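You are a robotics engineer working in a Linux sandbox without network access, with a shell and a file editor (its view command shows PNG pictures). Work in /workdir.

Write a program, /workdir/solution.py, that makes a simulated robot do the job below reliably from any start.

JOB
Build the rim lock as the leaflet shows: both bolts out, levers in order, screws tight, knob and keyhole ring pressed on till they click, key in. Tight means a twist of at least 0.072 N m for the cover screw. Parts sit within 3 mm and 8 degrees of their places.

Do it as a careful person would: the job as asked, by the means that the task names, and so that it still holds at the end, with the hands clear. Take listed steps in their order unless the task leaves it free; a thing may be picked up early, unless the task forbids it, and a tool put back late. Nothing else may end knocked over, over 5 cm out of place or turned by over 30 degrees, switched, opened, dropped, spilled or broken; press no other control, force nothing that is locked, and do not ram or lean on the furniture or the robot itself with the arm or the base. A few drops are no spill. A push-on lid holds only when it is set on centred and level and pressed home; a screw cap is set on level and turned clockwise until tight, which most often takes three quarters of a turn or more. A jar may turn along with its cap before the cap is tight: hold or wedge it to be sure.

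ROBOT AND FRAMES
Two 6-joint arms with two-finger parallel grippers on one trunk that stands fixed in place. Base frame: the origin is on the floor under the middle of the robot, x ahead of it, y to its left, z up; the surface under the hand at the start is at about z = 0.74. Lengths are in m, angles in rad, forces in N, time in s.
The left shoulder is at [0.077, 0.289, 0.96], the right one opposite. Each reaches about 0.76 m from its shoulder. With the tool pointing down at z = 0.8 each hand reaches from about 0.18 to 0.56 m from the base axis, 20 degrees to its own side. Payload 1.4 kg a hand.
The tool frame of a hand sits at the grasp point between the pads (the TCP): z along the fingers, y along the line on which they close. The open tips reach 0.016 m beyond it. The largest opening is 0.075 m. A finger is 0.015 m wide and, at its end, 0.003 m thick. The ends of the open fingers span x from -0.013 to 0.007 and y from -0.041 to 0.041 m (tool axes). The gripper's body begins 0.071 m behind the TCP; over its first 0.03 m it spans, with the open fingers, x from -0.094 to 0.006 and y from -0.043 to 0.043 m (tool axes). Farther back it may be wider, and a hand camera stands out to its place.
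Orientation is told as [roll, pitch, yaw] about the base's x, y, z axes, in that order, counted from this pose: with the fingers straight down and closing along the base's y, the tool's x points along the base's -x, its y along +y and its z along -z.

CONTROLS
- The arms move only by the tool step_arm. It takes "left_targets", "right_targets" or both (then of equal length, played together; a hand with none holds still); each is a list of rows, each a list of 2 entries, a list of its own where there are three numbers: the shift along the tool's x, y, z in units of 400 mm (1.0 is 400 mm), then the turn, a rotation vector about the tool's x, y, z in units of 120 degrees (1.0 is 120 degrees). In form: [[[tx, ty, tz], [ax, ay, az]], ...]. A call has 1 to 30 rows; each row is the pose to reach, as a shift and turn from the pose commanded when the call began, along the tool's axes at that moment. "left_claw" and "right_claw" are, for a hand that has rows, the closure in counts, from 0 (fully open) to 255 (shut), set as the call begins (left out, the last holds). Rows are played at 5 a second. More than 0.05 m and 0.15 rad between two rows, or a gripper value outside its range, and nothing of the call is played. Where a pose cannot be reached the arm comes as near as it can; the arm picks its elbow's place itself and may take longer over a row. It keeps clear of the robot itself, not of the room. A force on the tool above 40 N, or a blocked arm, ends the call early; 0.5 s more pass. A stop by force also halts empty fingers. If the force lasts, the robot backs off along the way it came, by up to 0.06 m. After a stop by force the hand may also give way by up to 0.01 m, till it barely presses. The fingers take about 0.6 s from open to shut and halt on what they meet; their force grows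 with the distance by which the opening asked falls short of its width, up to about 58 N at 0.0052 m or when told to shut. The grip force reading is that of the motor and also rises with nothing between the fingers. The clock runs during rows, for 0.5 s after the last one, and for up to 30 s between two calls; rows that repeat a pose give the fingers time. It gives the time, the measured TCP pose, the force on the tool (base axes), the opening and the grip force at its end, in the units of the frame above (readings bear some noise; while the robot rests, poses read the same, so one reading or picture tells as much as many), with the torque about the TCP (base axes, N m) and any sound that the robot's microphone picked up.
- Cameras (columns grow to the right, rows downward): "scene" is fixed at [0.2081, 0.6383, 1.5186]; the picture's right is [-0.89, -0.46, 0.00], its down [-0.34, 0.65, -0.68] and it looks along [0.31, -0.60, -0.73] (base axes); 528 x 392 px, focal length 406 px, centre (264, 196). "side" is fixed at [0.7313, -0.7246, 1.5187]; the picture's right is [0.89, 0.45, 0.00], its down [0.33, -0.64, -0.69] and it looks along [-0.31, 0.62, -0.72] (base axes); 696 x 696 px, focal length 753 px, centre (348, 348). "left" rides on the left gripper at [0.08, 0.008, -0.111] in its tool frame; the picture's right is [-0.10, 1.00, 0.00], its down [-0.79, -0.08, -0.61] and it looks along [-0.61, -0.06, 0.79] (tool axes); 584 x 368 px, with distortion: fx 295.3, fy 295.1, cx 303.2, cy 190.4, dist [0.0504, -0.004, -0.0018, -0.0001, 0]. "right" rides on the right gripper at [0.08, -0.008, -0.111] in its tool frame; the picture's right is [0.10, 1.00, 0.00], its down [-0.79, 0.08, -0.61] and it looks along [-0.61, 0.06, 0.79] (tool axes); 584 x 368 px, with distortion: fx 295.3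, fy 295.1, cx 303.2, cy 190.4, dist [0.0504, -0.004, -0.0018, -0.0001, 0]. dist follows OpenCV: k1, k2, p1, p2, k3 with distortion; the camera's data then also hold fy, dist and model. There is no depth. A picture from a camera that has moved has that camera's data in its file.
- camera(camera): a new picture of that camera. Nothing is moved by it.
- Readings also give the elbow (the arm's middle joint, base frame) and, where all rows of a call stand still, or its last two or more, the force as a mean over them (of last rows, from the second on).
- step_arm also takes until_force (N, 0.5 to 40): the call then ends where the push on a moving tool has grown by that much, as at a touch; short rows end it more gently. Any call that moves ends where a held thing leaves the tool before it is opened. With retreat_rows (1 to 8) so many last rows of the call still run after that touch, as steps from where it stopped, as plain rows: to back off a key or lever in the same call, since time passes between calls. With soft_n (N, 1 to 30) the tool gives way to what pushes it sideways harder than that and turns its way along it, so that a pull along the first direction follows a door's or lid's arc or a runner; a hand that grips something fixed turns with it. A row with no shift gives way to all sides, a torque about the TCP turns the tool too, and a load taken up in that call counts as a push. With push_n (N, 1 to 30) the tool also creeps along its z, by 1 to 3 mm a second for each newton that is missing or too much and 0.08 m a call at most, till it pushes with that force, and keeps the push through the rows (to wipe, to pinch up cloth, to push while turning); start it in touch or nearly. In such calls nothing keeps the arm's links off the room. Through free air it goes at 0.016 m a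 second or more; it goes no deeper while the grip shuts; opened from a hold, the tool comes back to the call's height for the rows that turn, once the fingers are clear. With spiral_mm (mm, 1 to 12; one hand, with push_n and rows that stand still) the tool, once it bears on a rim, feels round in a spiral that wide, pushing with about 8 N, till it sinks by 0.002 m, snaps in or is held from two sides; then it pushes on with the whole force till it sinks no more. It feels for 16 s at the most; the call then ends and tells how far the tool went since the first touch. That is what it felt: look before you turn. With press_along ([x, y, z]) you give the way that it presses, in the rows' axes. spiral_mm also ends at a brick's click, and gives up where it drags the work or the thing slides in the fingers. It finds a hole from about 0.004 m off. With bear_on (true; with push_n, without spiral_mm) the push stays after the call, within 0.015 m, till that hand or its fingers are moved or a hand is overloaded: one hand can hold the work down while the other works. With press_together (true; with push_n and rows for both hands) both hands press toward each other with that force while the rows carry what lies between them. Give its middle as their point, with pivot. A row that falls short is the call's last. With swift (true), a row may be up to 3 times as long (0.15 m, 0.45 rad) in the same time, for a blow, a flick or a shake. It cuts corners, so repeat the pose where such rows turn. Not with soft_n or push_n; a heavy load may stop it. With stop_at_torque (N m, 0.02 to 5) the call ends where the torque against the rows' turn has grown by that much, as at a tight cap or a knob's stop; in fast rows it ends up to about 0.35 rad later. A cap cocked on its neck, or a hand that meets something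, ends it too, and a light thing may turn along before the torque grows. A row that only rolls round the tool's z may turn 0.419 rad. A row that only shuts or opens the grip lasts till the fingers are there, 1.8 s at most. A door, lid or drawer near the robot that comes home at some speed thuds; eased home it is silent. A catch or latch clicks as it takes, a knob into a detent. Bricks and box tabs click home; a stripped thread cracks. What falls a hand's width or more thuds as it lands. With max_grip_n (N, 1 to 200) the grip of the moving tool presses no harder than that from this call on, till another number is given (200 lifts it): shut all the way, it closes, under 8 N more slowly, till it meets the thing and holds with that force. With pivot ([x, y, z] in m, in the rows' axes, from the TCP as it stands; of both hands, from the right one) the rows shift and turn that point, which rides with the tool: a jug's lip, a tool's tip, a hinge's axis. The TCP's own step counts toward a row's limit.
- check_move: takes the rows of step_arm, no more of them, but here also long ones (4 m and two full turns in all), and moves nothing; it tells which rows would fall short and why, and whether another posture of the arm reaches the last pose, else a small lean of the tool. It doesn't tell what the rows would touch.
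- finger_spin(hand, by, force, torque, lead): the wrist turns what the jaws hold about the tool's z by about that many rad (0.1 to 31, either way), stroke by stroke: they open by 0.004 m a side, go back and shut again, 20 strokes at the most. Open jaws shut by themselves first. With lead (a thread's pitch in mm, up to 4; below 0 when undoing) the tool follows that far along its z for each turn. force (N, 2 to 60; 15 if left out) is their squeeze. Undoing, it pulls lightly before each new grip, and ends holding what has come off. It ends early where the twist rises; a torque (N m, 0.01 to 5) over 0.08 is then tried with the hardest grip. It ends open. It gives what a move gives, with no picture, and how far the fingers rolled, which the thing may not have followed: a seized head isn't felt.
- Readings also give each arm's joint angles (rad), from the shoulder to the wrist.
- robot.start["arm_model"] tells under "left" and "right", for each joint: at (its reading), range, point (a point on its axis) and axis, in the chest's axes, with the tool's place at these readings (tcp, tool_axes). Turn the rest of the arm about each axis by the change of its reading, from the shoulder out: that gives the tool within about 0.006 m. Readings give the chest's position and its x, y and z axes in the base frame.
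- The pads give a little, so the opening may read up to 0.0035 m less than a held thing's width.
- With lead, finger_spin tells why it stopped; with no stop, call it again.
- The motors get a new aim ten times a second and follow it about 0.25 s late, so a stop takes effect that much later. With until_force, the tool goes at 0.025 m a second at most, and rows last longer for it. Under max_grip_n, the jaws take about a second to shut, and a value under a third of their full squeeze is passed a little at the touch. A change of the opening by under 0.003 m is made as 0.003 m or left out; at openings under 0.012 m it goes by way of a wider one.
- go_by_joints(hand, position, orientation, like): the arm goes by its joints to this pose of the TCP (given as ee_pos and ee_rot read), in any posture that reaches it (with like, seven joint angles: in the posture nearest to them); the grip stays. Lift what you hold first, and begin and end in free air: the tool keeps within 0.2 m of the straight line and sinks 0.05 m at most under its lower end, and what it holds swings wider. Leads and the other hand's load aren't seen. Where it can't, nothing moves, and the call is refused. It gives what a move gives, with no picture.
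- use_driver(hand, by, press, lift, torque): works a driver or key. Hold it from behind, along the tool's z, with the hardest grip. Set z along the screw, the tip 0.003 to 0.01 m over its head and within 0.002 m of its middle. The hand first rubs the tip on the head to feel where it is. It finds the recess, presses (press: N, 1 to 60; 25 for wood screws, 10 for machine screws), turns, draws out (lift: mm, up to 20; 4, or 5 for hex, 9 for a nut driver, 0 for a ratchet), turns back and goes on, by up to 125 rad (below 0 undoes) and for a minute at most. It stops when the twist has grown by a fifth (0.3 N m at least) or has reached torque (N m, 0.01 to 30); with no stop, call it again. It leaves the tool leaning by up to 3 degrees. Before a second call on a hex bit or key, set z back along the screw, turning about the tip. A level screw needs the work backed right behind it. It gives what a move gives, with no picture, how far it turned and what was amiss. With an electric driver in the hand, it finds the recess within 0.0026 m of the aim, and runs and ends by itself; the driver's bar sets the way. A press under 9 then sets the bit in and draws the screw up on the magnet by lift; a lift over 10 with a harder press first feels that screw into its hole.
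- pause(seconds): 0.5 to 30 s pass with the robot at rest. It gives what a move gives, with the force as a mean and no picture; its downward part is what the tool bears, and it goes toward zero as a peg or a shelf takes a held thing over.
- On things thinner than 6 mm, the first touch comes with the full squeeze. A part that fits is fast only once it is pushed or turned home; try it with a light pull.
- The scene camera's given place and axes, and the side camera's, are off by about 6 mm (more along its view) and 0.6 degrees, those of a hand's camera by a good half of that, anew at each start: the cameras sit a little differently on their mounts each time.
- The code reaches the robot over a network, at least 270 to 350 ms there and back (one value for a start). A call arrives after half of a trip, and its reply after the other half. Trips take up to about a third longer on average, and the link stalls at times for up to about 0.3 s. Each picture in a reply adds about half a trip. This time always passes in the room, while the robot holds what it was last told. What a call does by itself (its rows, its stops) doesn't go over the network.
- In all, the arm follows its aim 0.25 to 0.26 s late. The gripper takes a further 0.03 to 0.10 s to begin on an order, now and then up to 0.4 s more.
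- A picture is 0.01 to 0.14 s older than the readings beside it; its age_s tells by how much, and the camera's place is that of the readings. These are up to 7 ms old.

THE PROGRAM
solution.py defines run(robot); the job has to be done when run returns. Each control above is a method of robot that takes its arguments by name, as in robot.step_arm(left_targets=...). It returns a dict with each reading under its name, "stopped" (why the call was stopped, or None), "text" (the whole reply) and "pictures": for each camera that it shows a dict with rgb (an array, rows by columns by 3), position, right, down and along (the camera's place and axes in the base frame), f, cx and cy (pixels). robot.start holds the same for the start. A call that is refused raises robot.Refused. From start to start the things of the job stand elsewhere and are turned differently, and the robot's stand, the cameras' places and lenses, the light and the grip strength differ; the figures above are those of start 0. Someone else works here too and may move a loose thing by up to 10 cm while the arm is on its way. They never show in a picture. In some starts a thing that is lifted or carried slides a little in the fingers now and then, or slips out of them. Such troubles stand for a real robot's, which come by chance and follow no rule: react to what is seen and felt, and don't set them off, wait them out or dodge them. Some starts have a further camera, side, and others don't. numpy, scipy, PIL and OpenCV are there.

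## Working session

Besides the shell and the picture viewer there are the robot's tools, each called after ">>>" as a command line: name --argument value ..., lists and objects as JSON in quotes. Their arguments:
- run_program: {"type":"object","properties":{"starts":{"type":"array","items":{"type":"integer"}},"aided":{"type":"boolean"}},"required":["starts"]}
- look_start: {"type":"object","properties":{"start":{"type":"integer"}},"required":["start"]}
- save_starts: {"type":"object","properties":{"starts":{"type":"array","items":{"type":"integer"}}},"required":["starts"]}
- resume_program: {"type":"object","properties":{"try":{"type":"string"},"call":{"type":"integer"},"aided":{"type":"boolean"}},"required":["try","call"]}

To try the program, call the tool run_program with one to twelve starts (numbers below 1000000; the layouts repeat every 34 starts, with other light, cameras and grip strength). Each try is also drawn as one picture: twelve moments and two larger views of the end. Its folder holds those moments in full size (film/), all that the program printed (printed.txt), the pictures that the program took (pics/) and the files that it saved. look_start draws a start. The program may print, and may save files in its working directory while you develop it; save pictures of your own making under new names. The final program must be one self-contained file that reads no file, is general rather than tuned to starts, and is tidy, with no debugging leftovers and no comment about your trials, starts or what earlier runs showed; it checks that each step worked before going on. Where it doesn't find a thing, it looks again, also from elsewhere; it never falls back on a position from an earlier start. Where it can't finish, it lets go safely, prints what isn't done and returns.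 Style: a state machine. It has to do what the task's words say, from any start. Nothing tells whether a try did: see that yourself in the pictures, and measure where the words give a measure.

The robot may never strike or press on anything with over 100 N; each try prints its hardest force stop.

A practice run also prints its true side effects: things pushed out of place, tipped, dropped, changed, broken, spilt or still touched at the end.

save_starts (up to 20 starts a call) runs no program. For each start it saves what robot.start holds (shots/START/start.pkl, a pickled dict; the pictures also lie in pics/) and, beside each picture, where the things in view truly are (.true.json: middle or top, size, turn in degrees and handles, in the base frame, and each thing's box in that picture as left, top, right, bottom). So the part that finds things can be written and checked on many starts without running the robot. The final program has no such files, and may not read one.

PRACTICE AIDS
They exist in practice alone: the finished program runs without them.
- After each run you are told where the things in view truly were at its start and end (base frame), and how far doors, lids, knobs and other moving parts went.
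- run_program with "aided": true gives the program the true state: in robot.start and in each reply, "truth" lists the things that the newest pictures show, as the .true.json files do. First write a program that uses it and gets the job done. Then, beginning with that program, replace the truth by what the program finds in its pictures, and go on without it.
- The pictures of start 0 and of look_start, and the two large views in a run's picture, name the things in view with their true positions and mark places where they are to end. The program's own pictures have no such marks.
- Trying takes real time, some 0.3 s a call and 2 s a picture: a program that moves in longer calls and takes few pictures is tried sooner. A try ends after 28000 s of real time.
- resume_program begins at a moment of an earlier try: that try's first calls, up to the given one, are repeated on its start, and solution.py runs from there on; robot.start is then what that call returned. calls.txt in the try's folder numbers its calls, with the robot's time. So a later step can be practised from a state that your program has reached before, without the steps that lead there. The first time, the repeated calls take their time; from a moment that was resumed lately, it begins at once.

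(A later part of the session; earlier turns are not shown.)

```bash
cd /workdir && ls && wc -l src/*.py && ls runs tools dev && cat src/a_head.py src/b_shape.py
```

```text
dev
pics
runs
shots
solution.py
src
start0
tools
   95 src/a_head.py
  240 src/b_shape.py
   77 src/c_shapes.py
  119 src/d_view.py
   71 src/d_wfit.py
  143 src/e_find.py
   64 src/e_kin.py
  240 src/f_arm.py
  151 src/g_parts.py
   84 src/h_calib.py
  131 src/i_bench.py
  192 src/j_plan.py
   89 src/k_hold.py
  128 src/l_job.py
 1824 total
dev:
cases.pkl
kin0.py
leaflets.pkl
params0.py
survey.py
wrap.py
x1.py

runs:
003_start0
004_start0
005_start0
006_start0
007_start0
008_start0
009_start0
010_start1
011_start9
012_start0
012_start12
012_start15
012_start22
013_start0
013_start2
013_start3
013_start4
014_start2
015_start4
016_start0
016_start16
016_start19
016_start7

tools:
ba.py
dimfit.py
ev.py
fitparts.py
kinfit.py
layouts.py
lib.py
mk.py
mont.py
offline.py
ortho.py
plans.py
sfm.py
snap.py
stats.py
truth.py
"""Builds the rim lock with two arms, guided by the hand cameras.

Lengths are in millimetres and poses are 4x4 matrices in the robot's base frame.
"""
import itertools
from dataclasses import dataclass, field

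import cv2
import numpy as np
from scipy import ndimage
from scipy.spatial import ConvexHull
from scipy.spatial.transform import Rotation

TABLE = 740.0
X, Y, Z = np.eye(3)
HAND_DOWN = np.diag([-1.0, 1.0, -1.0])


class Setback(Exception):
    """A step did not work out; the state machine may try it again."""


# ---------------------------------------------------------------- poses

def unit(v):
    return v / (np.linalg.norm(v, axis=-1, keepdims=True) + 1e-12)


def rot(vector):
    return Rotation.from_rotvec(vector).as_matrix()


def turn(axis, degrees):
    return rot(np.asarray(axis) * np.radians(degrees))


def rotvec(matrix):
    return Rotation.from_matrix(matrix).as_rotvec()


def pose(p=(0, 0, 0), r=None):
    t = np.eye(4)
    t[:3, 3] = p
    if r is not None:
        t[:3, :3] = r
    return t


def flat(x, y, z, yaw=0.0):
    return pose((x, y, z), turn(Z, yaw))


def inv(t):
    return pose(-t[:3, :3].T @ t[:3, 3], t[:3, :3].T)


def apply(t, points):
    return np.asarray(points) @ t[:3, :3].T + t[:3, 3]


def apply_each(poses, points):
    return points @ np.swapaxes(poses[..., :3, :3], -1, -2) + poses[..., None, :3, 3]


def shifted(t, by):
    return pose(t[:3, 3] + by, t[:3, :3])


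def nudged(t, twist, about):
    """Shifts t by twist[:3] and turns it by twist[3:] round the point `about`."""
    r = rot(twist[3:])
    return pose(about + twist[:3] + r @ (t[:3, 3] - about), r @ t[:3, :3])


def twist_between(a, b, point):
    """The shift of a point of a thing, and its turn, as it goes from pose a to pose b."""
    return np.r_[apply(b, point) - apply(a, point), rotvec(b[:3, :3] @ a[:3, :3].T)]


def angle_between(a, b):
    return np.degrees(np.linalg.norm(rotvec(a[:3, :3] @ b[:3, :3].T)))


def heading(v):
    return np.degrees(np.arctan2(v[1], v[0]))


def steps(limit, step):
    return np.arange(-int(limit / step), int(limit / step) + 1) * step


def sigmas(shift, degrees):
    return np.r_[np.ones(3) * shift, np.radians(np.ones(3) * degrees)]


# ---------------------------------------------------------------- solid shapes

def arc(x, y, radius, start=0, end=360):
    count = max(3, int(abs(end - start) / 15) + 1)
    angles = np.radians(np.linspace(start, end, count))
    points = np.c_[x + radius * np.cos(angles), y + radius * np.sin(angles)]
    return [tuple(p) for p in (points[:-1] if abs(end - start) == 360 else points)]


def rect(x0, x1, y0, y1, radius=0.0):
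    if not radius:
        return [(x0, y0), (x1, y0), (x1, y1), (x0, y1)]
    r = radius
    return (arc(x0 + r, y0 + r, r, 180, 270) + arc(x1 - r, y0 + r, r, 270, 360)
            + arc(x1 - r, y1 - r, r, 0, 90) + arc(x0 + r, y1 - r, r, 90, 180))


def encloses(loop, u, v):
    inside = np.zeros(np.broadcast(u, v).shape, bool)
    for (u0, v0), (u1, v1) in zip(loop, np.roll(loop, -1, 0)):
        if v0 != v1:
            inside ^= ((v0 > v) != (v1 > v)) & (u < u0 + (v - v0) * (u1 - u0) / (v1 - v0))
    return inside


def sides(loop):
    """Yields each side of a loop with its outward normal and that of the side before."""
    ends = np.roll(loop, -1, 0)
    normals = unit((ends - loop)[:, ::-1] * (1, -1))
    return zip(loop, ends, normals, np.roll(normals, 1, 0))


def between(a, b, spacing=1.0):
    count = max(1, round(np.linalg.norm(b - a) / spacing))
    return a + (b - a) * ((np.arange(count) + 0.5) / count)[:, None]


def crease(a, b, normal, other):
    """Rows of point, tangent and the normals of the two faces that meet there."""
    a, b = np.asarray(a, float), np.asarray(b, float)
    return [np.r_[p, unit(b - a), normal, other] for p in between(a, b)]


class Prism:
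    """An outline (anticlockwise) with holes, drawn out along z."""

    def __init__(self, outline, z0, z1, holes=()):
        self.loops = [np.array(outline, float)] + [np.array(h, float)[::-1] for h in holes]
        self.low = np.r_[self.loops[0].min(0), z0]
        self.high = np.r_[self.loops[0].max(0), z1]

    def contains(self, x, y, z):
        inside = np.logical_xor.reduce([encloses(loop, x, y) for loop in self.loops])
        return inside & (z > self.low[2]) & (z < self.high[2])

    def corners(self):
        return np.array([(*p, z) for p in self.loops[0] for z in (self.low[2], self.high[2])])

    def creases(self):
        z0, z1 = self.low[2], self.high[2]
        rows = []
        for a, b, normal, before in itertools.chain(*map(sides, self.loops)):
            rows += crease([*a, z1], [*b, z1], [*normal, 0], Z)
            rows += crease([*a, z0], [*b, z0], [*normal, 0], -Z)
            if normal @ before < 0.8:
                rows += crease([*a, z0], [*a, z1], [*normal, 0], [*before, 0])
        return rows

    def horizon(self, eye):
        return np.zeros((0, 9))


class Lathe:
    """A profile of (radius, z), anticlockwise, swept round an upright axis."""

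    def __init__(self, profile, x=0.0, y=0.0):
        self.profile = np.array(profile, float)
        self.centre = np.array([x, y, 0.0])
        radius = self.profile[:, 0].max()
        self.low = self.centre + (-radius, -radius, self.profile[:, 1].min())
        self.high = self.centre + (radius, radius, self.profile[:, 1].max())
        self.skin = np.array([[*p, *normal] for a, b, normal, _ in sides(self.profile)
                              for p in between(a, b) if abs(normal[0]) > 0.05 and p[0] > 0])

    def contains(self, x, y, z):
        return encloses(self.profile, np.hypot(x - self.centre[0], y - self.centre[1]) + 1e-6, z)

    def corners(self):
        return np.array([(*p, z) for radius, z in self.profile for p in arc(*self.centre[:2], radius)])

    def creases(self):
        rows = []
        for (radius, z), _, normal, before in sides(self.profile):
            if radius > 0 and normal @ before < 0.85:
                for a in np.linspace(0, 2 * np.pi, int(6.3 * radius) + 1, endpoint=False):
                    out = np.array([np.cos(a), np.sin(a), 0])
                    rows.append(np.r_[self.centre + out * radius + Z * z, -out[1], out[0], 0,
                                      out * normal[0] + Z * normal[1], out * before[0] + Z * before[1]])
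        return rows

    def horizon(self, eye):
        """Rows of point, tangent and normal where the surface turns away from the eye."""
        eye = eye - self.centre
        radius, z, n_out, n_up = self.skin.T
        cosine = (radius * n_out + (z - eye[2]) * n_up) / (n_out * (np.hypot(*eye[:2]) + 1e-6))
        keep = np.tile(np.abs(cosine) < 1, 2)
        swing = np.arccos(np.clip(cosine, -1, 1))
        a = (np.arctan2(eye[1], eye[0]) + np.r_[swing, -swing])[keep]
        radius, z, n_out, n_up = np.tile(self.skin, (2, 1))[keep].T[..., None]
        out = np.c_[np.cos(a), np.sin(a), 0 * a]
        points, normals = out * radius + Z * z, out * n_out + Z * n_up
        return np.c_[points + self.centre, unit(np.cross(normals, points - eye)), normals]


class Wire:
    """A round wire along a line of closely spaced points."""

    def __init__(self, points, radius):
        self.points, self.radius = np.array(points), radius
        self.low, self.high = self.points.min(0) - radius, self.points.max(0) + radius

    def contains(self, x, y, z):
        return np.any([(x - a) ** 2 + (y - b) ** 2 + (z - c) ** 2 < self.radius ** 2
                       for a, b, c in self.points], axis=0)

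    def corners(self):
        return self.points

    def creases(self):
        return []

    def horizon(self, eye):
        along = unit(np.gradient(self.points, axis=0))
        normals = unit(np.cross(along, eye - self.points))
        return np.vstack([np.c_[self.points + s * self.radius * normals, along, s * normals] for s in (1, -1)])


class Hull:
    """The convex hull of some points."""

    def __init__(self, points):
        self.hull = ConvexHull(points)
        self.low, self.high = self.hull.min_bound, self.hull.max_bound

    def contains(self, x, y, z):
        return np.all([a * x + b * y + c * z + d < 0 for a, b, c, d in self.hull.equations], axis=0)

    def corners(self):
        return self.hull.points

    def creases(self):
        rows, hull = [], self.hull
        for i, neighbours in enumerate(hull.neighbors):
            for k, j in enumerate(neighbours):
                if i < j and hull.equations[i, :3] @ hull.equations[j, :3] < 0.85:
                    a, b = hull.points[np.delete(hull.simplices[i], k)]
                    rows += crease(a, b, hull.equations[i, :3], hull.equations[j, :3])
        return rows

    def horizon(self, eye):
        return np.zeros((0, 9))


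def box(x0, x1, y0, y1, z0, z1):
    return Prism(rect(x0, x1, y0, y1), z0, z1)


def post(x, y, radius, z0, z1, bore=0.0, chamfer=0.0):
    top = [(radius, z1 - chamfer), (radius - chamfer, z1)] if chamfer else [(radius, z1)]
    return Lathe([(bore, z0), (radius, z0), *top, (bore, z1)], x, y)


class Shape:
    """A union of solids: its edges for the cameras, its voxels for hiding and clearance."""
    VOXEL = 0.5
    REACH = 12

    def __init__(self, *solids):
        self.solids = solids
        self.low = np.min([s.low for s in solids], axis=0)
        self.high = np.max([s.high for s in solids], axis=0)
        self.centre = (self.low + self.high) / 2
        self.radius = np.linalg.norm(self.high - self.centre)
        self.origin = np.floor(self.low) - 1
        self.voxels = np.zeros((np.ceil(self.high + 1 - self.origin) / self.VOXEL).astype(int), bool)
        for solid in solids:
            first, last = (((v - self.origin) / self.VOXEL).astype(int) for v in (solid.low, solid.high))
            block = tuple(slice(a, b + 1) for a, b in zip(first, last))
            self.voxels[block] |= solid.contains(*[o + (i + 0.5) * self.VOXEL
                                                   for o, i in zip(self.origin, np.ogrid[block])])
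        self.creases = self._outer_creases()
        self.corners = [solid.corners() for solid in solids]
        coarse = np.pad(self.voxels[::2, ::2, ::2], self.REACH)
        self.gaps = (ndimage.distance_transform_edt(~coarse) - 0.5).astype(np.float16)
        skin = np.argwhere(coarse & ~ndimage.binary_erosion(coarse)) - self.REACH + 0.25 + self.origin
        self.skin = skin[np.unique(skin // 3, axis=0, return_index=True)[1]]

    def _outer_creases(self):
        """Keeps the ridges and furrows of the union and drops the seams between solids."""
        rows = np.array([row for solid in self.solids for row in solid.creases()]).reshape(-1, 12)
        points, a, b = rows[:, :3], rows[:, 6:9], rows[:, 9:]
        across, out = unit(a - b), unit(a + b)
        filled = [np.any([s.contains(*(points + 0.2 * d).T) for s in self.solids], axis=0)
                  for d in (out, across, -across)]
        ridge = ~filled[0] & ~filled[1] & ~filled[2]
        furrow_a, furrow_b = filled[0] & ~filled[1] & filled[2], filled[0] & filled[1] & ~filled[2]
        rows[furrow_a, 9:] *= -1
        rows[furrow_b, 6:9] *= -1
        return rows[ridge | furrow_a | furrow_b]

    def edges(self, eye):
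        """Rows of point, tangent and outward direction of the edges that face the eye."""
        c = self.creases
        sight = unit(eye - c[:, :3])
        facing = np.maximum((c[:, 6:9] * sight).sum(1), (c[:, 9:] * sight).sum(1)) > 0.03
        c = c[facing]
        return np.vstack([np.c_[c[:, :6], unit(c[:, 6:9] + c[:, 9:])]] + [s.horizon(eye) for s in self.solids])

    def hides(self, points, eye):
        """Tells which of the points the shape hides from the eye."""
        sight = unit(eye - points) + 1e-9
        spans = (np.array([self.low, self.high])[:, None] - points) / sight
        enter, leave = np.maximum(spans.min(0).max(1), 0.5), spans.max(0).min(1)
        hidden = enter < leave
        if hidden.any():
            steps = np.arange(0, (leave - enter)[hidden].max(), 0.8)
            depth = np.minimum(enter[hidden, None] + steps, leave[hidden, None])
            cells = (points[hidden, None] - self.origin + sight[hidden, None] * depth[..., None]) / self.VOXEL
            hidden[hidden] = self.voxels[tuple(cells.astype(np.int32).T)].any(0)
        return hidden

    def gap(self, points):
        """Distance of each point from the shape, cut off at REACH."""
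        cells = np.rint(points - self.origin + self.REACH - 0.25).astype(int)
        near = ((cells >= 0) & (cells < self.gaps.shape)).all(-1)
        gaps = np.full(near.shape, float(self.REACH))
        gaps[near] = np.minimum(self.gaps[tuple(cells[near].T)], self.REACH)
        return gaps
```

```bash
cd /workdir && cat src/c_shapes.py src/g_parts.py
```

```text
# ---------------------------------------------------------------- the things on the bench
# The case's frame has its origin on the table, x toward the bolts and y toward the keyhole.

PIVOT, HUB, KEYHOLE, RING_SEAT = (-18, 12), (-44, -18), (8, 33), (8, 37)
SCREW_HOLES, DOWELS = ((-60, 30), (58, 43)), ((-26, 46), (-66, -46))
LATCH_LINE, FLOOR, RIM, LID = -38, 12, 31, 34
WIDEST = 75.0
LEAFLET_FOOT, LEAFLET_SLOPE = 550, 0.55    # it leans back, and stands no nearer than that
# Sections through a finger, in the tool's frame: z, x from, x to, y from, y to.
FINGER = np.array([(16, -6.8, 5.1, 0, 2.8), (-11.6, -27.1, 6.3, 0, 6.7), (-50, -63.5, 6.3, 3, 22.5),
                   (-66, -63.5, 6.3, 3, 22.5)])


def case_shape():
    wall = (arc(73, 54, 2, 0, 90) + arc(-73, 54, 2, 90, 180) + arc(-73, -54, 2, 180, 270) + arc(73, -54, 2, 270, 360)
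            + [(75, -48.9), (71, -48.9), (71, -52), (-71, -52), (-71, 52), (71, 52), (71, 24.9), (75, 24.9)])
    solids = [Prism(rect(-100, 100, -75, 75, 5), 0, 8), box(-89, -77, -20, 20, 8, 16),
              Prism(rect(-75, 75, -56, 56, 2), 8, FLOOR), Prism(wall, FLOOR, RIM), box(71, 75, -27.1, -0.9, FLOOR, RIM),
              post(*PIVOT, 2.7, FLOOR, 30.5, chamfer=0.6), post(-35.6, -48, 2, FLOOR, 26),
              post(*KEYHOLE, 6, FLOOR, 17, bore=3.9), post(*HUB, 12, FLOOR, 16, bore=10)]
    solids += [post(*xy, 5.9, FLOOR, RIM, bore=2.7) for xy in SCREW_HOLES]
    solids += [post(*xy, 2.4, FLOOR, 35.2, chamfer=0.6) for xy in DOWELS]
    for s in (1, -1):
        solids += [box(x, x + 24, *sorted((s * 57.4, s * 70.2)), 8, 16) for x in (-64, 40)]
        solids += [box(26, 50, *sorted((LATCH_LINE + s * 6.8, LATCH_LINE + s * 10)), FLOOR, 19.5),
                   box(20, 26, *sorted((LATCH_LINE + s * 5.4, LATCH_LINE + s * 10)), FLOOR, 27)]
    return Shape(*solids)


def cover_shape():
    keyhole = arc(*KEYHOLE, 3.95, 127, 413) + [(10.4, 45.6), (5.6, 45.6)]
    holes = [arc(*xy, 3.1) for xy in SCREW_HOLES + DOWELS] + [keyhole, arc(*HUB, 6.25)]
    return Shape(Prism(rect(-75, 75, -56, 56, 2), 0, 3, holes), post(*HUB, 11.9, 3, 14.5, bore=6.25),
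                 Prism(arc(*RING_SEAT, 11.9), 3, 7.2, [keyhole]))


def lever_shape():
    outline = (arc(0, 0, 9.5, 98, 262) + [(32.5, -14)] + arc(61, -11, 3, 270, 360) + arc(61, 11, 3, 0, 90)
               + [(33.5, 14), (30, 10.2), (26.5, 9.2), (23, 10.2), (20.3, 12.3)])
    return Shape(Prism(outline, 0, 3, [arc(0, 0, 3.35), rect(34.3, 41.8, -5.6, 5.6), rect(48.3, 56, -5.6, 5.6)]))


def key_shape():
    a = np.linspace(0, 2 * np.pi, 76)
    return Shape(post(0, 0, 3, 0, 63), box(-1.5, 1.5, 0, 11, 5.7, 17.7),
                 Wire(np.c_[14.2 * np.sin(a), 0 * a, 73.5 - 9.7 * np.cos(a)], 1.8))


def knob_shape():
    a = np.radians(np.linspace(-90, 90, 25))
    return Shape(post(0, 0, 11.2, 0, 30), Lathe(np.c_[24.4 * np.cos(a), 32.3 + 16 * np.sin(a)]))


def finger_solids(side, gap=0.0):
    """One finger with its pad at y = gap."""
    corners = [[(x, side * (gap + y), z) for x in (x0, x1) for y in (y0, y1)] for z, x0, x1, y0, y1 in FINGER]
    return [Hull(a + b) for a, b in zip(corners, corners[1:])]


CASE, COVER, LEVER, KEY, KNOB = case_shape(), cover_shape(), lever_shape(), key_shape(), knob_shape()
RACK = Shape(box(-18, 72, -145, 145, 0, 6), box(14.8, 19.2, -140, 140, 6, 14), box(55, 59.5, -140, 140, 6, 14))
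STAND = Shape(box(-60, 20, -22, 22, 0, 18), box(20, 100.5, -22, 22, 0, 11))
DEADBOLT = Shape(Prism(rect(-9.5, 70.5, -10, 10), 0, 3, [arc(0, 0, 3.6, 90, 270) + arc(13.5, 0, 3.6, -90, 90)]),
                 box(70.5, 106.6, -12, 12, 0, 16), box(49.8, 53.8, -2, 2, 3, 19))
LATCH = Shape(box(0, 5.2, -5, 5, 0, 15.5), box(5.2, 110.5, -5, 5, 0, 3.5),
              Prism([(110.5, -10), (132.4, -10), (144.5, 6), (144.5, 10), (110.5, 10)], 0, 16))
FOLLOWER = Shape(post(0, 0, 8.9, 0, 18, bore=7), Prism(arc(0, 0, 8), 0, 18, [rect(-4.5, 4.5, -4.5, 4.5)]),
                 box(8, 31, -3.5, 3.5, 7, 12))
SPRING = Shape(post(0, 0, 5.6, -13.5, 13.5))
SCREW = Shape(post(0, 0, 2.45, 0, 14), post(0, 0, 4.4, 14, 17.8, chamfer=0.6))
SPINDLE = Shape(box(-4, 4, -4, 4, 0, 34), post(0, 0, 3.85, 34, 54, chamfer=1))
ROSE = Shape(Lathe([(12.45, 0), (23, 0), (23, 2.2), (20.9, 4.9), (17, 7.2), (12.45, 7.6)]))
RING = Shape(post(0, 0, 16, 0, 9, bore=12.7))
FINGERS = {side: Shape(*finger_solids(side)) for side in (1, -1)}
OPEN_JAWS = Shape(*finger_solids(1, WIDEST / 2), *finger_solids(-1, WIDEST / 2))
PALM = Shape(box(-94, 9, -46, 46, -100, -50))


# ---------------------------------------------------------------- the parts and how to hold them

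PAD = np.array([(x, 0, z) for z in np.arange(16, -12, -0.25) for x in np.arange(-27, 5.2, 0.25)
                if x >= -6.8 - (16 - z) * 0.735])
TILTS = steps(52.5, 7.5)
SPINS = [flat(0, 0, 0, yaw) for yaw in range(0, 360, 15)]


@dataclass
class Grip:
    tool: np.ndarray    # the tool's pose in the part's frame
    width: float
    cost: float
    final: bool         # the part can be put home in this grip


def pinches(point, across, width, beyond, cost=0.0, final=True, down=-Z, tilts=TILTS, leans=(0,)):
    """Grips that close along `across` on a point, with the fingertips that far beyond it."""
    grips = []
    for tilt in tilts:
        r = turn(Y, tilt)
        depths = PAD @ r[2]
        spot = PAD[np.abs(depths - depths.max() + beyond) < 0.2].mean(0)
        for y, lean in itertools.product((across, -across), leans):
            axes = np.c_[np.cross(y, down), y, down] @ turn(X, lean)
            deeper = axes[:, 2] * width / 2 * abs(np.sin(np.radians(lean)))
            grips.append(Grip(pose(point + deeper - axes @ r @ spot, axes @ r), width,
                              cost + (lean / 8) ** 2, final and not lean))
    return grips


def round_about(point, width, beyond, yaws, cost=0.0):
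    return [grip for yaw in yaws for grip in pinches(point, turn(Z, yaw) @ X, width, beyond, cost)]


def lying(shape, rotation=np.eye(3), height=0.0):
    """The pose in which a shape, so turned, rests with its middle over the origin."""
    corners = np.vstack(shape.corners) @ rotation.T
    low, high = corners.min(0), corners.max(0)
    return pose((*-(low + high)[:2] / 2, height - low[2]), rotation)


@dataclass(eq=False)
class Thing:
    """Something on the bench, and how to know it in a picture."""
    name: str
    shape: Shape
    colour: str
    rests: list = None          # poses in which it may lie, the likeliest first
    mark: Shape = None          # the piece of it that has the colour, if not all
    ground: str = "table"       # what is seen round that piece; None for anything else
    cue: str = "shade"
    rock: float = 0.0           # mm and degrees by which it may lie off its resting pose
    twins: list = None          # turns that leave it as it was
    where: np.ndarray = None

    def __post_init__(self):
        self.rests = self.rests or [lying(self.shape)]
        self.twins = np.array(self.twins or [pose()])

    @property
    def middle(self):
        return apply(self.where, self.shape.centre)

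    @property
    def looseness(self):
        """The spread of its pose, in base axes, about a fair guess of where it lies."""
        return sigmas((5, 5, self.rock or 0.3), (self.rock or 0.2, self.rock or 0.2, 8))

    def at_rest(self, where):
        """The resting pose that is nearest to a fitted one."""
        if self.rock:
            return where
        rest = min(self.rests, key=lambda r: np.linalg.norm((r[2] - where[2] + (0, 0, 0, TABLE)) * (50, 50, 50, 1)))
        turned = where[:3, :3] @ rest[:3, :3].T
        place = flat(0, 0, TABLE, heading(turned[:2, 0] + turned[1::-1, 1] * (1, -1))) @ rest
        return shifted(place, (apply(where, self.shape.centre) - apply(place, self.shape.centre)) * (1, 1, 0))

    def is_round(self, where):
        return len(self.twins) == len(SPINS) and abs(where[2, 2]) > 0.9


@dataclass(eq=False)
class Part(Thing):
    """A piece of the lock, and how it goes in."""
    home: np.ndarray = None     # its pose in the case's frame
    entry: float = 0.0          # how far above its home it begins to be guided
    drop: float = 0.0           # how far above its home it may be let go
    tip: tuple = (0, 0, 0)      # the point of it that has the least room going in
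    grips: list = None
    finish: str = None          # "screw" or "press", if it has to be made fast
    dismissed: list = field(default_factory=list)
    failed_grips: list = field(default_factory=list)
    fitted: bool = False

    def shunned(self, tools):
        """An extra cost on the grips that are like one that has failed."""
        return sum(np.exp(((tools[:, :3, :3] * t[:3, :3]).sum((1, 2)) - 3) * 4) for t in self.failed_grips)


def fixtures():
    return (Thing("case", CASE, "dark", [pose()], mark=Shape(box(-75, 75, -56, 56, 8, RIM)), ground="warm"),
            Thing("lever rack", RACK, "warm"), Thing("spindle stand", STAND, "warm"))


def works():
    """The parts that go into the case, in the leaflet's order."""
    yield Part("deadbolt", DEADBOLT, "warm", home=pose((*PIVOT, FLOOR)), entry=19, tip=(30, 0, 0),
               grips=pinches((78, 0, 9), Y, 24, 3) + pinches((101, 0, 10), Y, 24, 2, 1)
               + pinches((88.5, 0, 10), X, 36.1, 4, 0.3))
    tail = Shape(Prism(arc(0, 0, 9.5, 98, 262) + [(31, -13.8), (31, 10), (20.3, 12.3)], 0, 3))
    by_edges = pinches((42, 0, 1.5), Y, 28, 2.7, leans=steps(15, 5))
    for k, colour in enumerate(("red", "yellow", "green", "blue", "white")):
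        yield Part(f"{colour} lever", LEVER, colour, [lying(LEVER, height=14), lying(LEVER)], tail, None,
                   home=pose((*PIVOT, 15 + 3 * k)), entry=16 - 3 * k, drop=0.3,
                   grips=by_edges + pinches((42, 0, 1.5), Y, 28, 1.5, 0.5))
    yield Part("latch", LATCH, "warm", home=pose((-55.5, LATCH_LINE, FLOOR)), entry=19, tip=(85, 0, 0),
               grips=pinches((66, 0, 1.8), Y, 10, 1.8, 0.5) + pinches((127.5, 7, 11), X, 34, 2.5, 0.5)
               + pinches((119, 0, 9), Y, 20, 4, final=False))
    yield Part("follower", FOLLOWER, "warm", home=flat(*HUB, FLOOR, -90), entry=9,
               grips=round_about((0, 0, 15.3), 17.8, 2.7, range(0, 180, 15), 0.4)
               + round_about((0, 0, 13), 17.8, 4, range(60, 121, 15)))
    yield Part("spring", SPRING, "steel", [lying(SPRING, turn(Y, 90), 0.4)], cue="tint",
               twins=[pose(), pose(r=turn(X, 180))], home=pose((40.5, LATCH_LINE, 21.5), turn(Y, 90)), entry=12.5, drop=1.5,
               grips=pinches((0, 0, 0), Y, 12, 3.5, down=X) + pinches((0, 0, 0), Z, 27, 3.5, 1, False, down=X))


def trim():
    """The cover and what goes onto it, in the leaflet's order."""
    yield Part("cover", COVER, "dark", [lying(COVER, height=8)], rock=12, home=pose((0, 0, RIM)), entry=4.3,
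               grips=[grip for off in steps(45, 15) for grip in round_about((*HUB, 9), 23.8, 5, [22 + off], (off / 35) ** 2)])
    level = turn(X, 79.5) @ -Z
    by_head = (pinches((0, 0, 15.9), X, 8.8, 3.5, tilts=[0]) + pinches((0, 0, 15.9), X, 8.8, 4, 1, down=level)
               + pinches((0, 0, 6.5), X, 4.9, 2.7, 0.5, False, down=level)
               + pinches((0, 0, 8.9), Z, 17.8, 3.3, 2, False, down=Y))
    for name, hole in zip(("first", "second"), SCREW_HOLES):
        yield Part(f"{name} screw", SCREW, "steel", [lying(SCREW, turn(X, -79.5))], cue="tint", twins=SPINS,
                   home=pose((*hole, LID - 14)), entry=14, drop=10, grips=by_head, finish="screw")
    yield Part("spindle", SPINDLE, "steel", twins=SPINS[::6], home=flat(*HUB, FLOOR), entry=33.5,
               grips=round_about((0, 0, 47), 7.7, 7, range(0, 90, 15)))
    yield Part("rose", ROSE, "warm", twins=SPINS, home=pose((*HUB, LID)), entry=11.5, grips=pinches((0, 0, 1.2), X, 46, 1.2))
    yield Part("keyhole ring", RING, "warm", twins=SPINS, home=pose((*RING_SEAT, LID)), entry=4.2,
               grips=pinches((0, 0, 5.5), X, 32, 3.5), finish="press")
    yield Part("knob", KNOB, "white", twins=SPINS, home=pose((*HUB, 45.5)), entry=20.5,
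               grips=pinches((0, 0, 32.3), X, 48.8, 10), finish="press")
    level = turn(X, 97) @ -Z
    yield Part("key", KEY, "steel", [lying(KEY, turn(X, -97))], cue="tint", home=pose((*KEYHOLE, FLOOR)), entry=26,
               grips=pinches((0, 0, 38), X, 6, 4, 0, False, down=level, leans=steps(30, 10))
               + pinches((0, 0, 76), Y, 3.6, 13) + pinches((0, 0, 73.5), X, 32, 7, 0.5))
```

```bash
cd /workdir && cat src/f_arm.py src/e_kin.py
```

```text
# ---------------------------------------------------------------- one arm

def hand_points(opening):
    """Points on the fingers, palm, wrist and camera, in the tool's frame."""
    points = []
    for z in (16, 14, 11, 8, 4, 0, -5, -11, -18, -26, -37, -50):
        back, front, inner, outer = (np.interp(-z, -FINGER[:, 0], column) for column in FINGER.T[1:])
        points += [(x, side * (opening / 2 + y), z) for x in np.linspace(back, front, 5 if z > 6 else 7)
                   for y in (inner, outer) for side in (1, -1)]
    points += itertools.product(np.linspace(-94, 9, 6), np.linspace(-48, 48, 6), [-55])
    points += itertools.product((-94, -44, 9), (-48, 48), (-80, -105))
    points += itertools.product((-85, -44, -5), (-38, 38), (-140, -200))
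    points += itertools.product((40, 74, 102), (-20, 20), (-104, -132))
    return np.array(points)


def hand_shapes(opening):
    return [(FINGERS[side], pose((0, side * opening / 2, 0))) for side in (1, -1)] + [(PALM, pose())]


def platform_gap(points):
    """How far points stay from the platform that the arms stand on."""
    return np.maximum(points[..., 0] - 160, points[..., 2] - 860)


def glide(start, end, stride=30.0):
    """Evenly spaced poses on the straight way from start to end."""
    shift, swing = end[:3, 3] - start[:3, 3], rotvec(end[:3, :3] @ start[:3, :3].T)
    count = int(max(np.linalg.norm(shift) / stride, np.linalg.norm(swing) / 0.1)) + 1
    return [nudged(start, np.r_[shift, swing] * k / count, start[:3, 3]) for k in range(1, count + 1)]


def camera_pose(picture):
    axes = np.array([picture["right"], picture["down"], picture["along"]]).T
    return pose(np.array(picture["position"]) * 1000, Rotation.from_matrix(axes).as_matrix())


class Arm:
    """Moves one hand in true coordinates and takes its pictures.

    The motors' readings are off by a constant angle and a little sag at each joint, and the
    camera and the shoulder sit a little off their mounts. `errors` holds all that once it has
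    been measured. The first joint also has some play, which is kept track of as it turns.
    """
    SAFE_HEIGHT = TABLE + 115
    LAG = np.array([2.2, 4.3, 1.5, 1.0, 3.7, 3.3]) / 1000
    ERROR_DOUBT = np.r_[np.radians([2.0] * 6), 5e-5, 8e-5, 2e-4, 2e-4, sigmas(1.2, 0.4), sigmas(5, 0.7)]
    PLAY = 0.0015
    ATTITUDES = [turn(Z, yaw) @ turn(Y, -tilt) @ turn(X, lean) @ HAND_DOWN
                 for yaw in range(-165, 180, 15) for tilt in (-20, -10, 0, 10, 20, 30) for lean in (-15, 0, 15)]

    def __init__(self, robot, side):
        self.robot, self.side = robot, side
        self.sign = 1 if side == "left" else -1
        self.linkage = Linkage(robot.start["arm_model"][side], np.array(robot.start["chest position"]))
        self.swing, self.play_taken = 0.0, 0.0
        self.take(robot.start)
        self.aim, self.aim_known = self.reading, False
        self.mount = inv(self.reading) @ camera_pose(robot.start["pictures"][side])
        self.errors = np.zeros(len(self.ERROR_DOUBT))
        self.load = np.zeros((0, 3))

    def take(self, reply):
        """Keeps the readings of a reply."""
        orientation = Rotation.from_euler("xyz", reply[f"{self.side}_ee_rot"]).as_matrix() @ HAND_DOWN
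        reading = pose(np.array(reply[f"{self.side}_ee_pos"]) * 1000, orientation)
        swing = self.linkage.joints(reading)[0]
        self.swing, self.play_taken = swing, np.clip(self.play_taken + self.swing - swing, -self.PLAY, self.PLAY)
        self.reading = nudged(reading, np.r_[0, 0, 0, Z * self.play_taken], self.linkage.base)
        self.opening = reply[f"{self.side}_opening"] * 1000
        self.reply = reply

    # ---- readings and true poses

    def camera(self, reading, errors):
        joints = self.linkage.joints(reading)
        frames = self.linkage.frames(joints)
        weight = apply(reading, (-44, 0, -110))
        levers = [np.cross(f[:3, k], f[:3, 3] - weight)[2] for f, k in zip(frames[1:5], Linkage.AXES[1:5])]
        joints += errors[:6] + np.r_[0, errors[6:10] * levers, 0]
        camera = self.linkage.tool(joints) @ self.mount @ pose(errors[10:13], rot(errors[13:16]))
        return nudged(camera, errors[16:], self.linkage.base)

    def true_pose(self, reading):
        return self.camera(reading, self.errors) @ inv(self.mount)

    @property
    def tool(self):
        return self.true_pose(self.reading)

    def rough_joints(self, tools):
        shoulder = nudged(pose(), self.errors[16:], self.linkage.base)
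        mount = self.mount @ pose(self.errors[10:13], rot(self.errors[13:16]))
        return self.linkage.joints(inv(shoulder) @ tools @ self.mount @ inv(mount)) - self.errors[:6]

    def leeway(self, tools):
        return self.linkage.leeway(self.rough_joints(tools))

    def reading_for(self, tool):
        if self.leeway(tool) < -3:
            raise Setback(f"a pose is out of the {self.side} arm's reach")
        reading = self.linkage.tool(self.rough_joints(tool))
        return reading @ inv(self.true_pose(reading)) @ tool

    # ---- moves

    def play(self, aims, **options):
        """Commands a row of poses, given as the motors read them."""
        for first in range(0, len(aims), 30):
            chunk = aims[first:first + 30]
            steps = [inv(self.aim) @ aim for aim in chunk]
            rows = [[list(s[:3, 3] / 400), list(np.degrees(rotvec(s[:3, :3])) / 120)] for s in steps]
            self.take(self.robot.step_arm(**{f"{self.side}_targets": rows}, **options))
            self.aim = chunk[-1]
            if self.reply["stopped"] or "out of reach" in self.reply["text"]:
                self.aim, self.aim_known = self.reading, False
                raise Setback(self.reply["stopped"] or f"the {self.side} hand fell short of a pose")

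    def move(self, target, stride=15.0):
        """Goes straight to a pose, aiming past it by as much as the joints' friction holds back."""
        joints = self.linkage.joints(self.reading_for(target))
        lead = self.LAG * np.tanh((joints - self.linkage.joints(self.reading)) / 0.004)
        self.play(glide(self.aim, self.linkage.tool(joints + np.nan_to_num(lead)), stride))

    def nudge(self, twist, point):
        """Shifts the aim, and turns it about a point of the tool."""
        self.play(glide(self.aim, nudged(self.aim, twist, apply(self.aim, point)), 5.0))

    def settle(self, target, within=1.0, point=(0, 0, 0), tries=8):
        """Goes to a pose and corrects the aim until a point of the tool lies that near its place."""
        self.move(target)
        for _ in range(tries):
            miss = twist_between(self.tool, target, point)
            if np.linalg.norm(miss[:3] * (1, 1, 0.6)) < within and np.linalg.norm(miss[3:]) < 0.01:
                break
            self.nudge(miss * (0.8, 0.8, 0.8, 0.5, 0.5, 0.5), point)

    def plumb(self):
        """The true upward direction as the motors read it here."""
        return np.linalg.solve((np.array([self.true_pose(shifted(self.reading, axis))[:3, 3] for axis in (X, Y, Z)])
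                                - self.tool[:3, 3]).T, Z)

    def hop(self, shift, height):
        """Rises, and comes down a little aside. It always swings in the same way, which makes the friction repeat."""
        up, landing = self.plumb(), shifted(self.aim, shift)
        aside = turn(Z, np.degrees(self.swing) + 60) @ X * 4
        self.play([shifted(self.aim, up * height), shifted(landing, up * height + aside),
                   *glide(shifted(landing, up * (height + 2)), landing, 3.0)])

    def strain(self, point):
        """How far the aim lies beyond where a point of the tool has got to."""
        return apply(self.aim, point) - apply(self.reading, point)

    def raised(self, reading):
        """The pose straight above at which the hand and its load clear everything on the bench."""
        lowest = apply(reading, np.vstack([hand_points(0), self.load]))[:, 2].min()
        return shifted(reading, Z * max(0.0, self.SAFE_HEIGHT - lowest))

    def climb(self, reading):
        """Joint angles on the way up from a pose; the wrist gives way where it meets a limit."""
        way = [self.linkage.joints(reading)]
        for higher in glide(reading, self.raised(reading), 20.0):
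            joints = self.linkage.joints(higher)
            if np.isfinite(joints).all():
                way.append(joints)
        return np.clip(way, self.linkage.limits[:, 0] + 0.02, self.linkage.limits[:, 1] - 0.02)

    def travel(self, target):
        """Goes up, across and down to a pose in free air."""
        up, down = self.climb(self.reading), self.climb(self.reading_for(target))
        across = np.linspace(up[-1], down[-1], int(np.abs(down[-1] - up[-1]).max() / 0.07) + 2)
        if not self.aim_known:
            self.follow(self.linkage.tool(up))
            self.regain_aim()
            up = up[-1:]
        self.follow([*self.linkage.tool(up[1:]), *map(self.raised, self.linkage.tool(across[1:-1])),
                     *self.linkage.tool(down[::-1])])

    def follow(self, poses):
        self.play([aim for a, b in zip([self.aim, *poses], poses) for aim in glide(a, b, 40.0)])

    def regain_aim(self):
        """Commands an absolute pose, so that the relative rows count from a known one."""
        angles = Rotation.from_matrix(self.aim[:3, :3] @ HAND_DOWN).as_euler("xyz")
        self.take(self.robot.go_by_joints(hand=self.side, position=list(self.aim[:3, 3] / 1000),
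                                          orientation=list(angles)))
        self.aim_known = True

    def set_opening(self, width, force=200):
        claw = int(np.clip(round(255 * (1 - width / 75)), 0, 255))
        self.play([self.aim] * 4, max_grip_n=force, **{f"{self.side}_claw": claw})

    def park(self):
        rest = pose((230, self.sign * 400, 960), turn(Z, self.sign * 20) @ HAND_DOWN)
        if np.linalg.norm((self.tool - rest)[:3, 3]) > 40:
            self.travel(rest)

    # ---- pictures

    def place(self, view):
        """Sets the camera's pose and the hand's shapes of a picture by the present calibration."""
        view.camera = self.camera(view.reading, self.errors)
        view.hand = [(shape, inv(self.mount) @ where) for shape, where in view.shapes]

    def look(self):
        self.take(self.robot.pause(seconds=0.5))
        view = View(self.robot.camera(camera=self.side)["pictures"][self.side])
        view.arm, view.reading, view.shapes = self, self.reading, hand_shapes(self.opening)
        self.place(view)
        return view

    def find_eye(self, pictures):
        """Measures where the camera sits on the hand, from pictures of the open fingers."""
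        hand = pose(Z * 2 * TABLE)
        match = Match([View(picture, hand @ self.mount) for picture in pictures], OPEN_JAWS)
        sight = pose(hand[:3, 3], self.mount[:3, :3])
        jaws = match.search(hand, sight, steps(12, 0.7), steps(12, 0.7), steps(9, 3), [0], [0], [0])
        self.mount = inv(match.refine(jaws, hand, sigmas(4, 0.4))) @ hand @ self.mount

    def vantages(self, spot, distance, headroom=70):
        """Reachable poses from which the camera has a spot in plain sight, and how slantwise it sees it."""
        sight = self.mount[:3, :3] @ unit(np.array([0, -0.27, 1]))
        tools = np.array([pose(spot - r @ (self.mount[:3, 3] + sight * distance), r) for r in self.ATTITUDES])
        points = apply_each(tools, hand_points(WIDEST))
        out, up = points[..., 0], points[..., 2] - TABLE
        clear = ((up > headroom) & (out < LEAFLET_FOOT + LEAFLET_SLOPE * up) & (platform_gap(points) > 25)).all(1)
        tools = tools[clear & (self.leeway(tools) > 5)]
        return tools, np.degrees(np.arccos(-tools[:, 2, :3] @ sight))

    def effort(self, tools):
        """Degrees by which the busiest joint has to turn to get to each pose."""
        return np.degrees(np.abs(self.rough_joints(tools) - self.linkage.joints(self.reading)).max(-1))

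    def look_at(self, spot, distance):
        tools, slant = self.vantages(spot, distance)
        if not len(tools):
            raise Setback(f"the {self.side} camera cannot be brought to a place")
        self.travel(tools[np.argmin(np.maximum(slant, 22) + 0.25 * self.effort(tools))])
        return self.look()

# ---------------------------------------------------------------- arm geometry

def spun(axis, angles):
    """Poses that turn about the x, y or z axis (0, 1 or 2) by an array of angles."""
    i, j = (axis + 1) % 3, (axis + 2) % 3
    t = np.tile(np.eye(4), (*np.shape(angles), 1, 1))
    t[..., i, i] = t[..., j, j] = np.cos(angles)
    t[..., j, i] = np.sin(angles)
    t[..., i, j] = -t[..., j, i]
    return t


class Linkage:
    """Kinematics of one arm. At zero the upper arm stands, the forearm is level and the hand hangs."""
    AXES = (2, 1, 1, 1, 0, 2)

    def __init__(self, model, chest):
        moving = [0, 1, 3, 4, 5, 6]
        at, limits, axes, points = (np.array(model[k])[moving] for k in ("at", "range", "axis", "point"))
        points = (points + chest) * 1000
        tool = pose((np.array(model["tcp"]) + chest) * 1000, Rotation.from_matrix(model["tool_axes"]).as_matrix().T)
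        wrist = points[4] + axes[4] * ((points[5] - points[4]) @ axes[4])
        self.base = np.r_[points[0, :2], points[1, 2]]
        self.lengths = np.linalg.norm(np.diff([self.base, *points[1:4], wrist], axis=0), axis=1)
        self.wrist = apply(inv(tool), wrist)
        offset, upper, fore, drop = self.lengths
        self.links = [pose(self.base), pose(X * offset), pose(Z * upper), pose(X * fore), pose(-Z * drop), pose()]
        self.flange = inv(pose(self.wrist, HAND_DOWN))
        start = self.joints(tool)
        signs = np.sign([frame[:3, k] @ axis for frame, k, axis in zip(self.frames(start), self.AXES, axes)])
        self.limits = np.sort(start[:, None] + signs[:, None] * (limits - at[:, None]))

    def frames(self, joints):
        """The pose of each link, and last that of the tool."""
        frames = [np.eye(4)]
        for link, axis, angle in zip(self.links, self.AXES, np.moveaxis(joints, -1, 0)):
            frames.append(frames[-1] @ link @ spun(axis, angle))
        return frames[1:] + [frames[-1] @ self.flange]

    def tool(self, joints):
        return self.frames(joints)[-1]

    def joints(self, tool):
        """Joint angles for tool poses; NaN where the arm is too short."""
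        offset, upper, fore, drop = self.lengths
        x, y, z = np.moveaxis(tool[..., :3, :3] @ self.wrist + tool[..., :3, 3] - self.base, -1, 0)
        yaw = np.arctan2(y, x)
        m = spun(2, -yaw)[..., :3, :3] @ tool[..., :3, :3] @ HAND_DOWN
        pitch = np.arctan2(m[..., 0, 2], m[..., 2, 2])
        out, up = np.hypot(x, y) - offset + drop * np.sin(pitch), z + drop * np.cos(pitch)
        span = np.hypot(out, up)
        with np.errstate(invalid="ignore"):
            shoulder = np.arctan2(out, up) - np.arccos((upper ** 2 + span ** 2 - fore ** 2) / (2 * upper * span))
            elbow = np.arcsin((upper ** 2 + fore ** 2 - span ** 2) / (2 * upper * fore))
            side = -np.arcsin(m[..., 1, 2])
        return np.stack([yaw, shoulder, elbow, pitch - shoulder - elbow, side,
                         np.arctan2(m[..., 1, 0], m[..., 1, 1])], -1)

    def leeway(self, joints):
        """Degrees left to the nearest joint limit or to the stretched elbow."""
        room = np.minimum(joints - self.limits[:, 0], self.limits[:, 1] - joints)
        room[..., 2] = np.minimum(room[..., 2], (joints[..., 2] + np.pi / 2 - 0.2) / 2)
        return np.degrees(np.nan_to_num(room.min(-1), nan=-1.0))
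```

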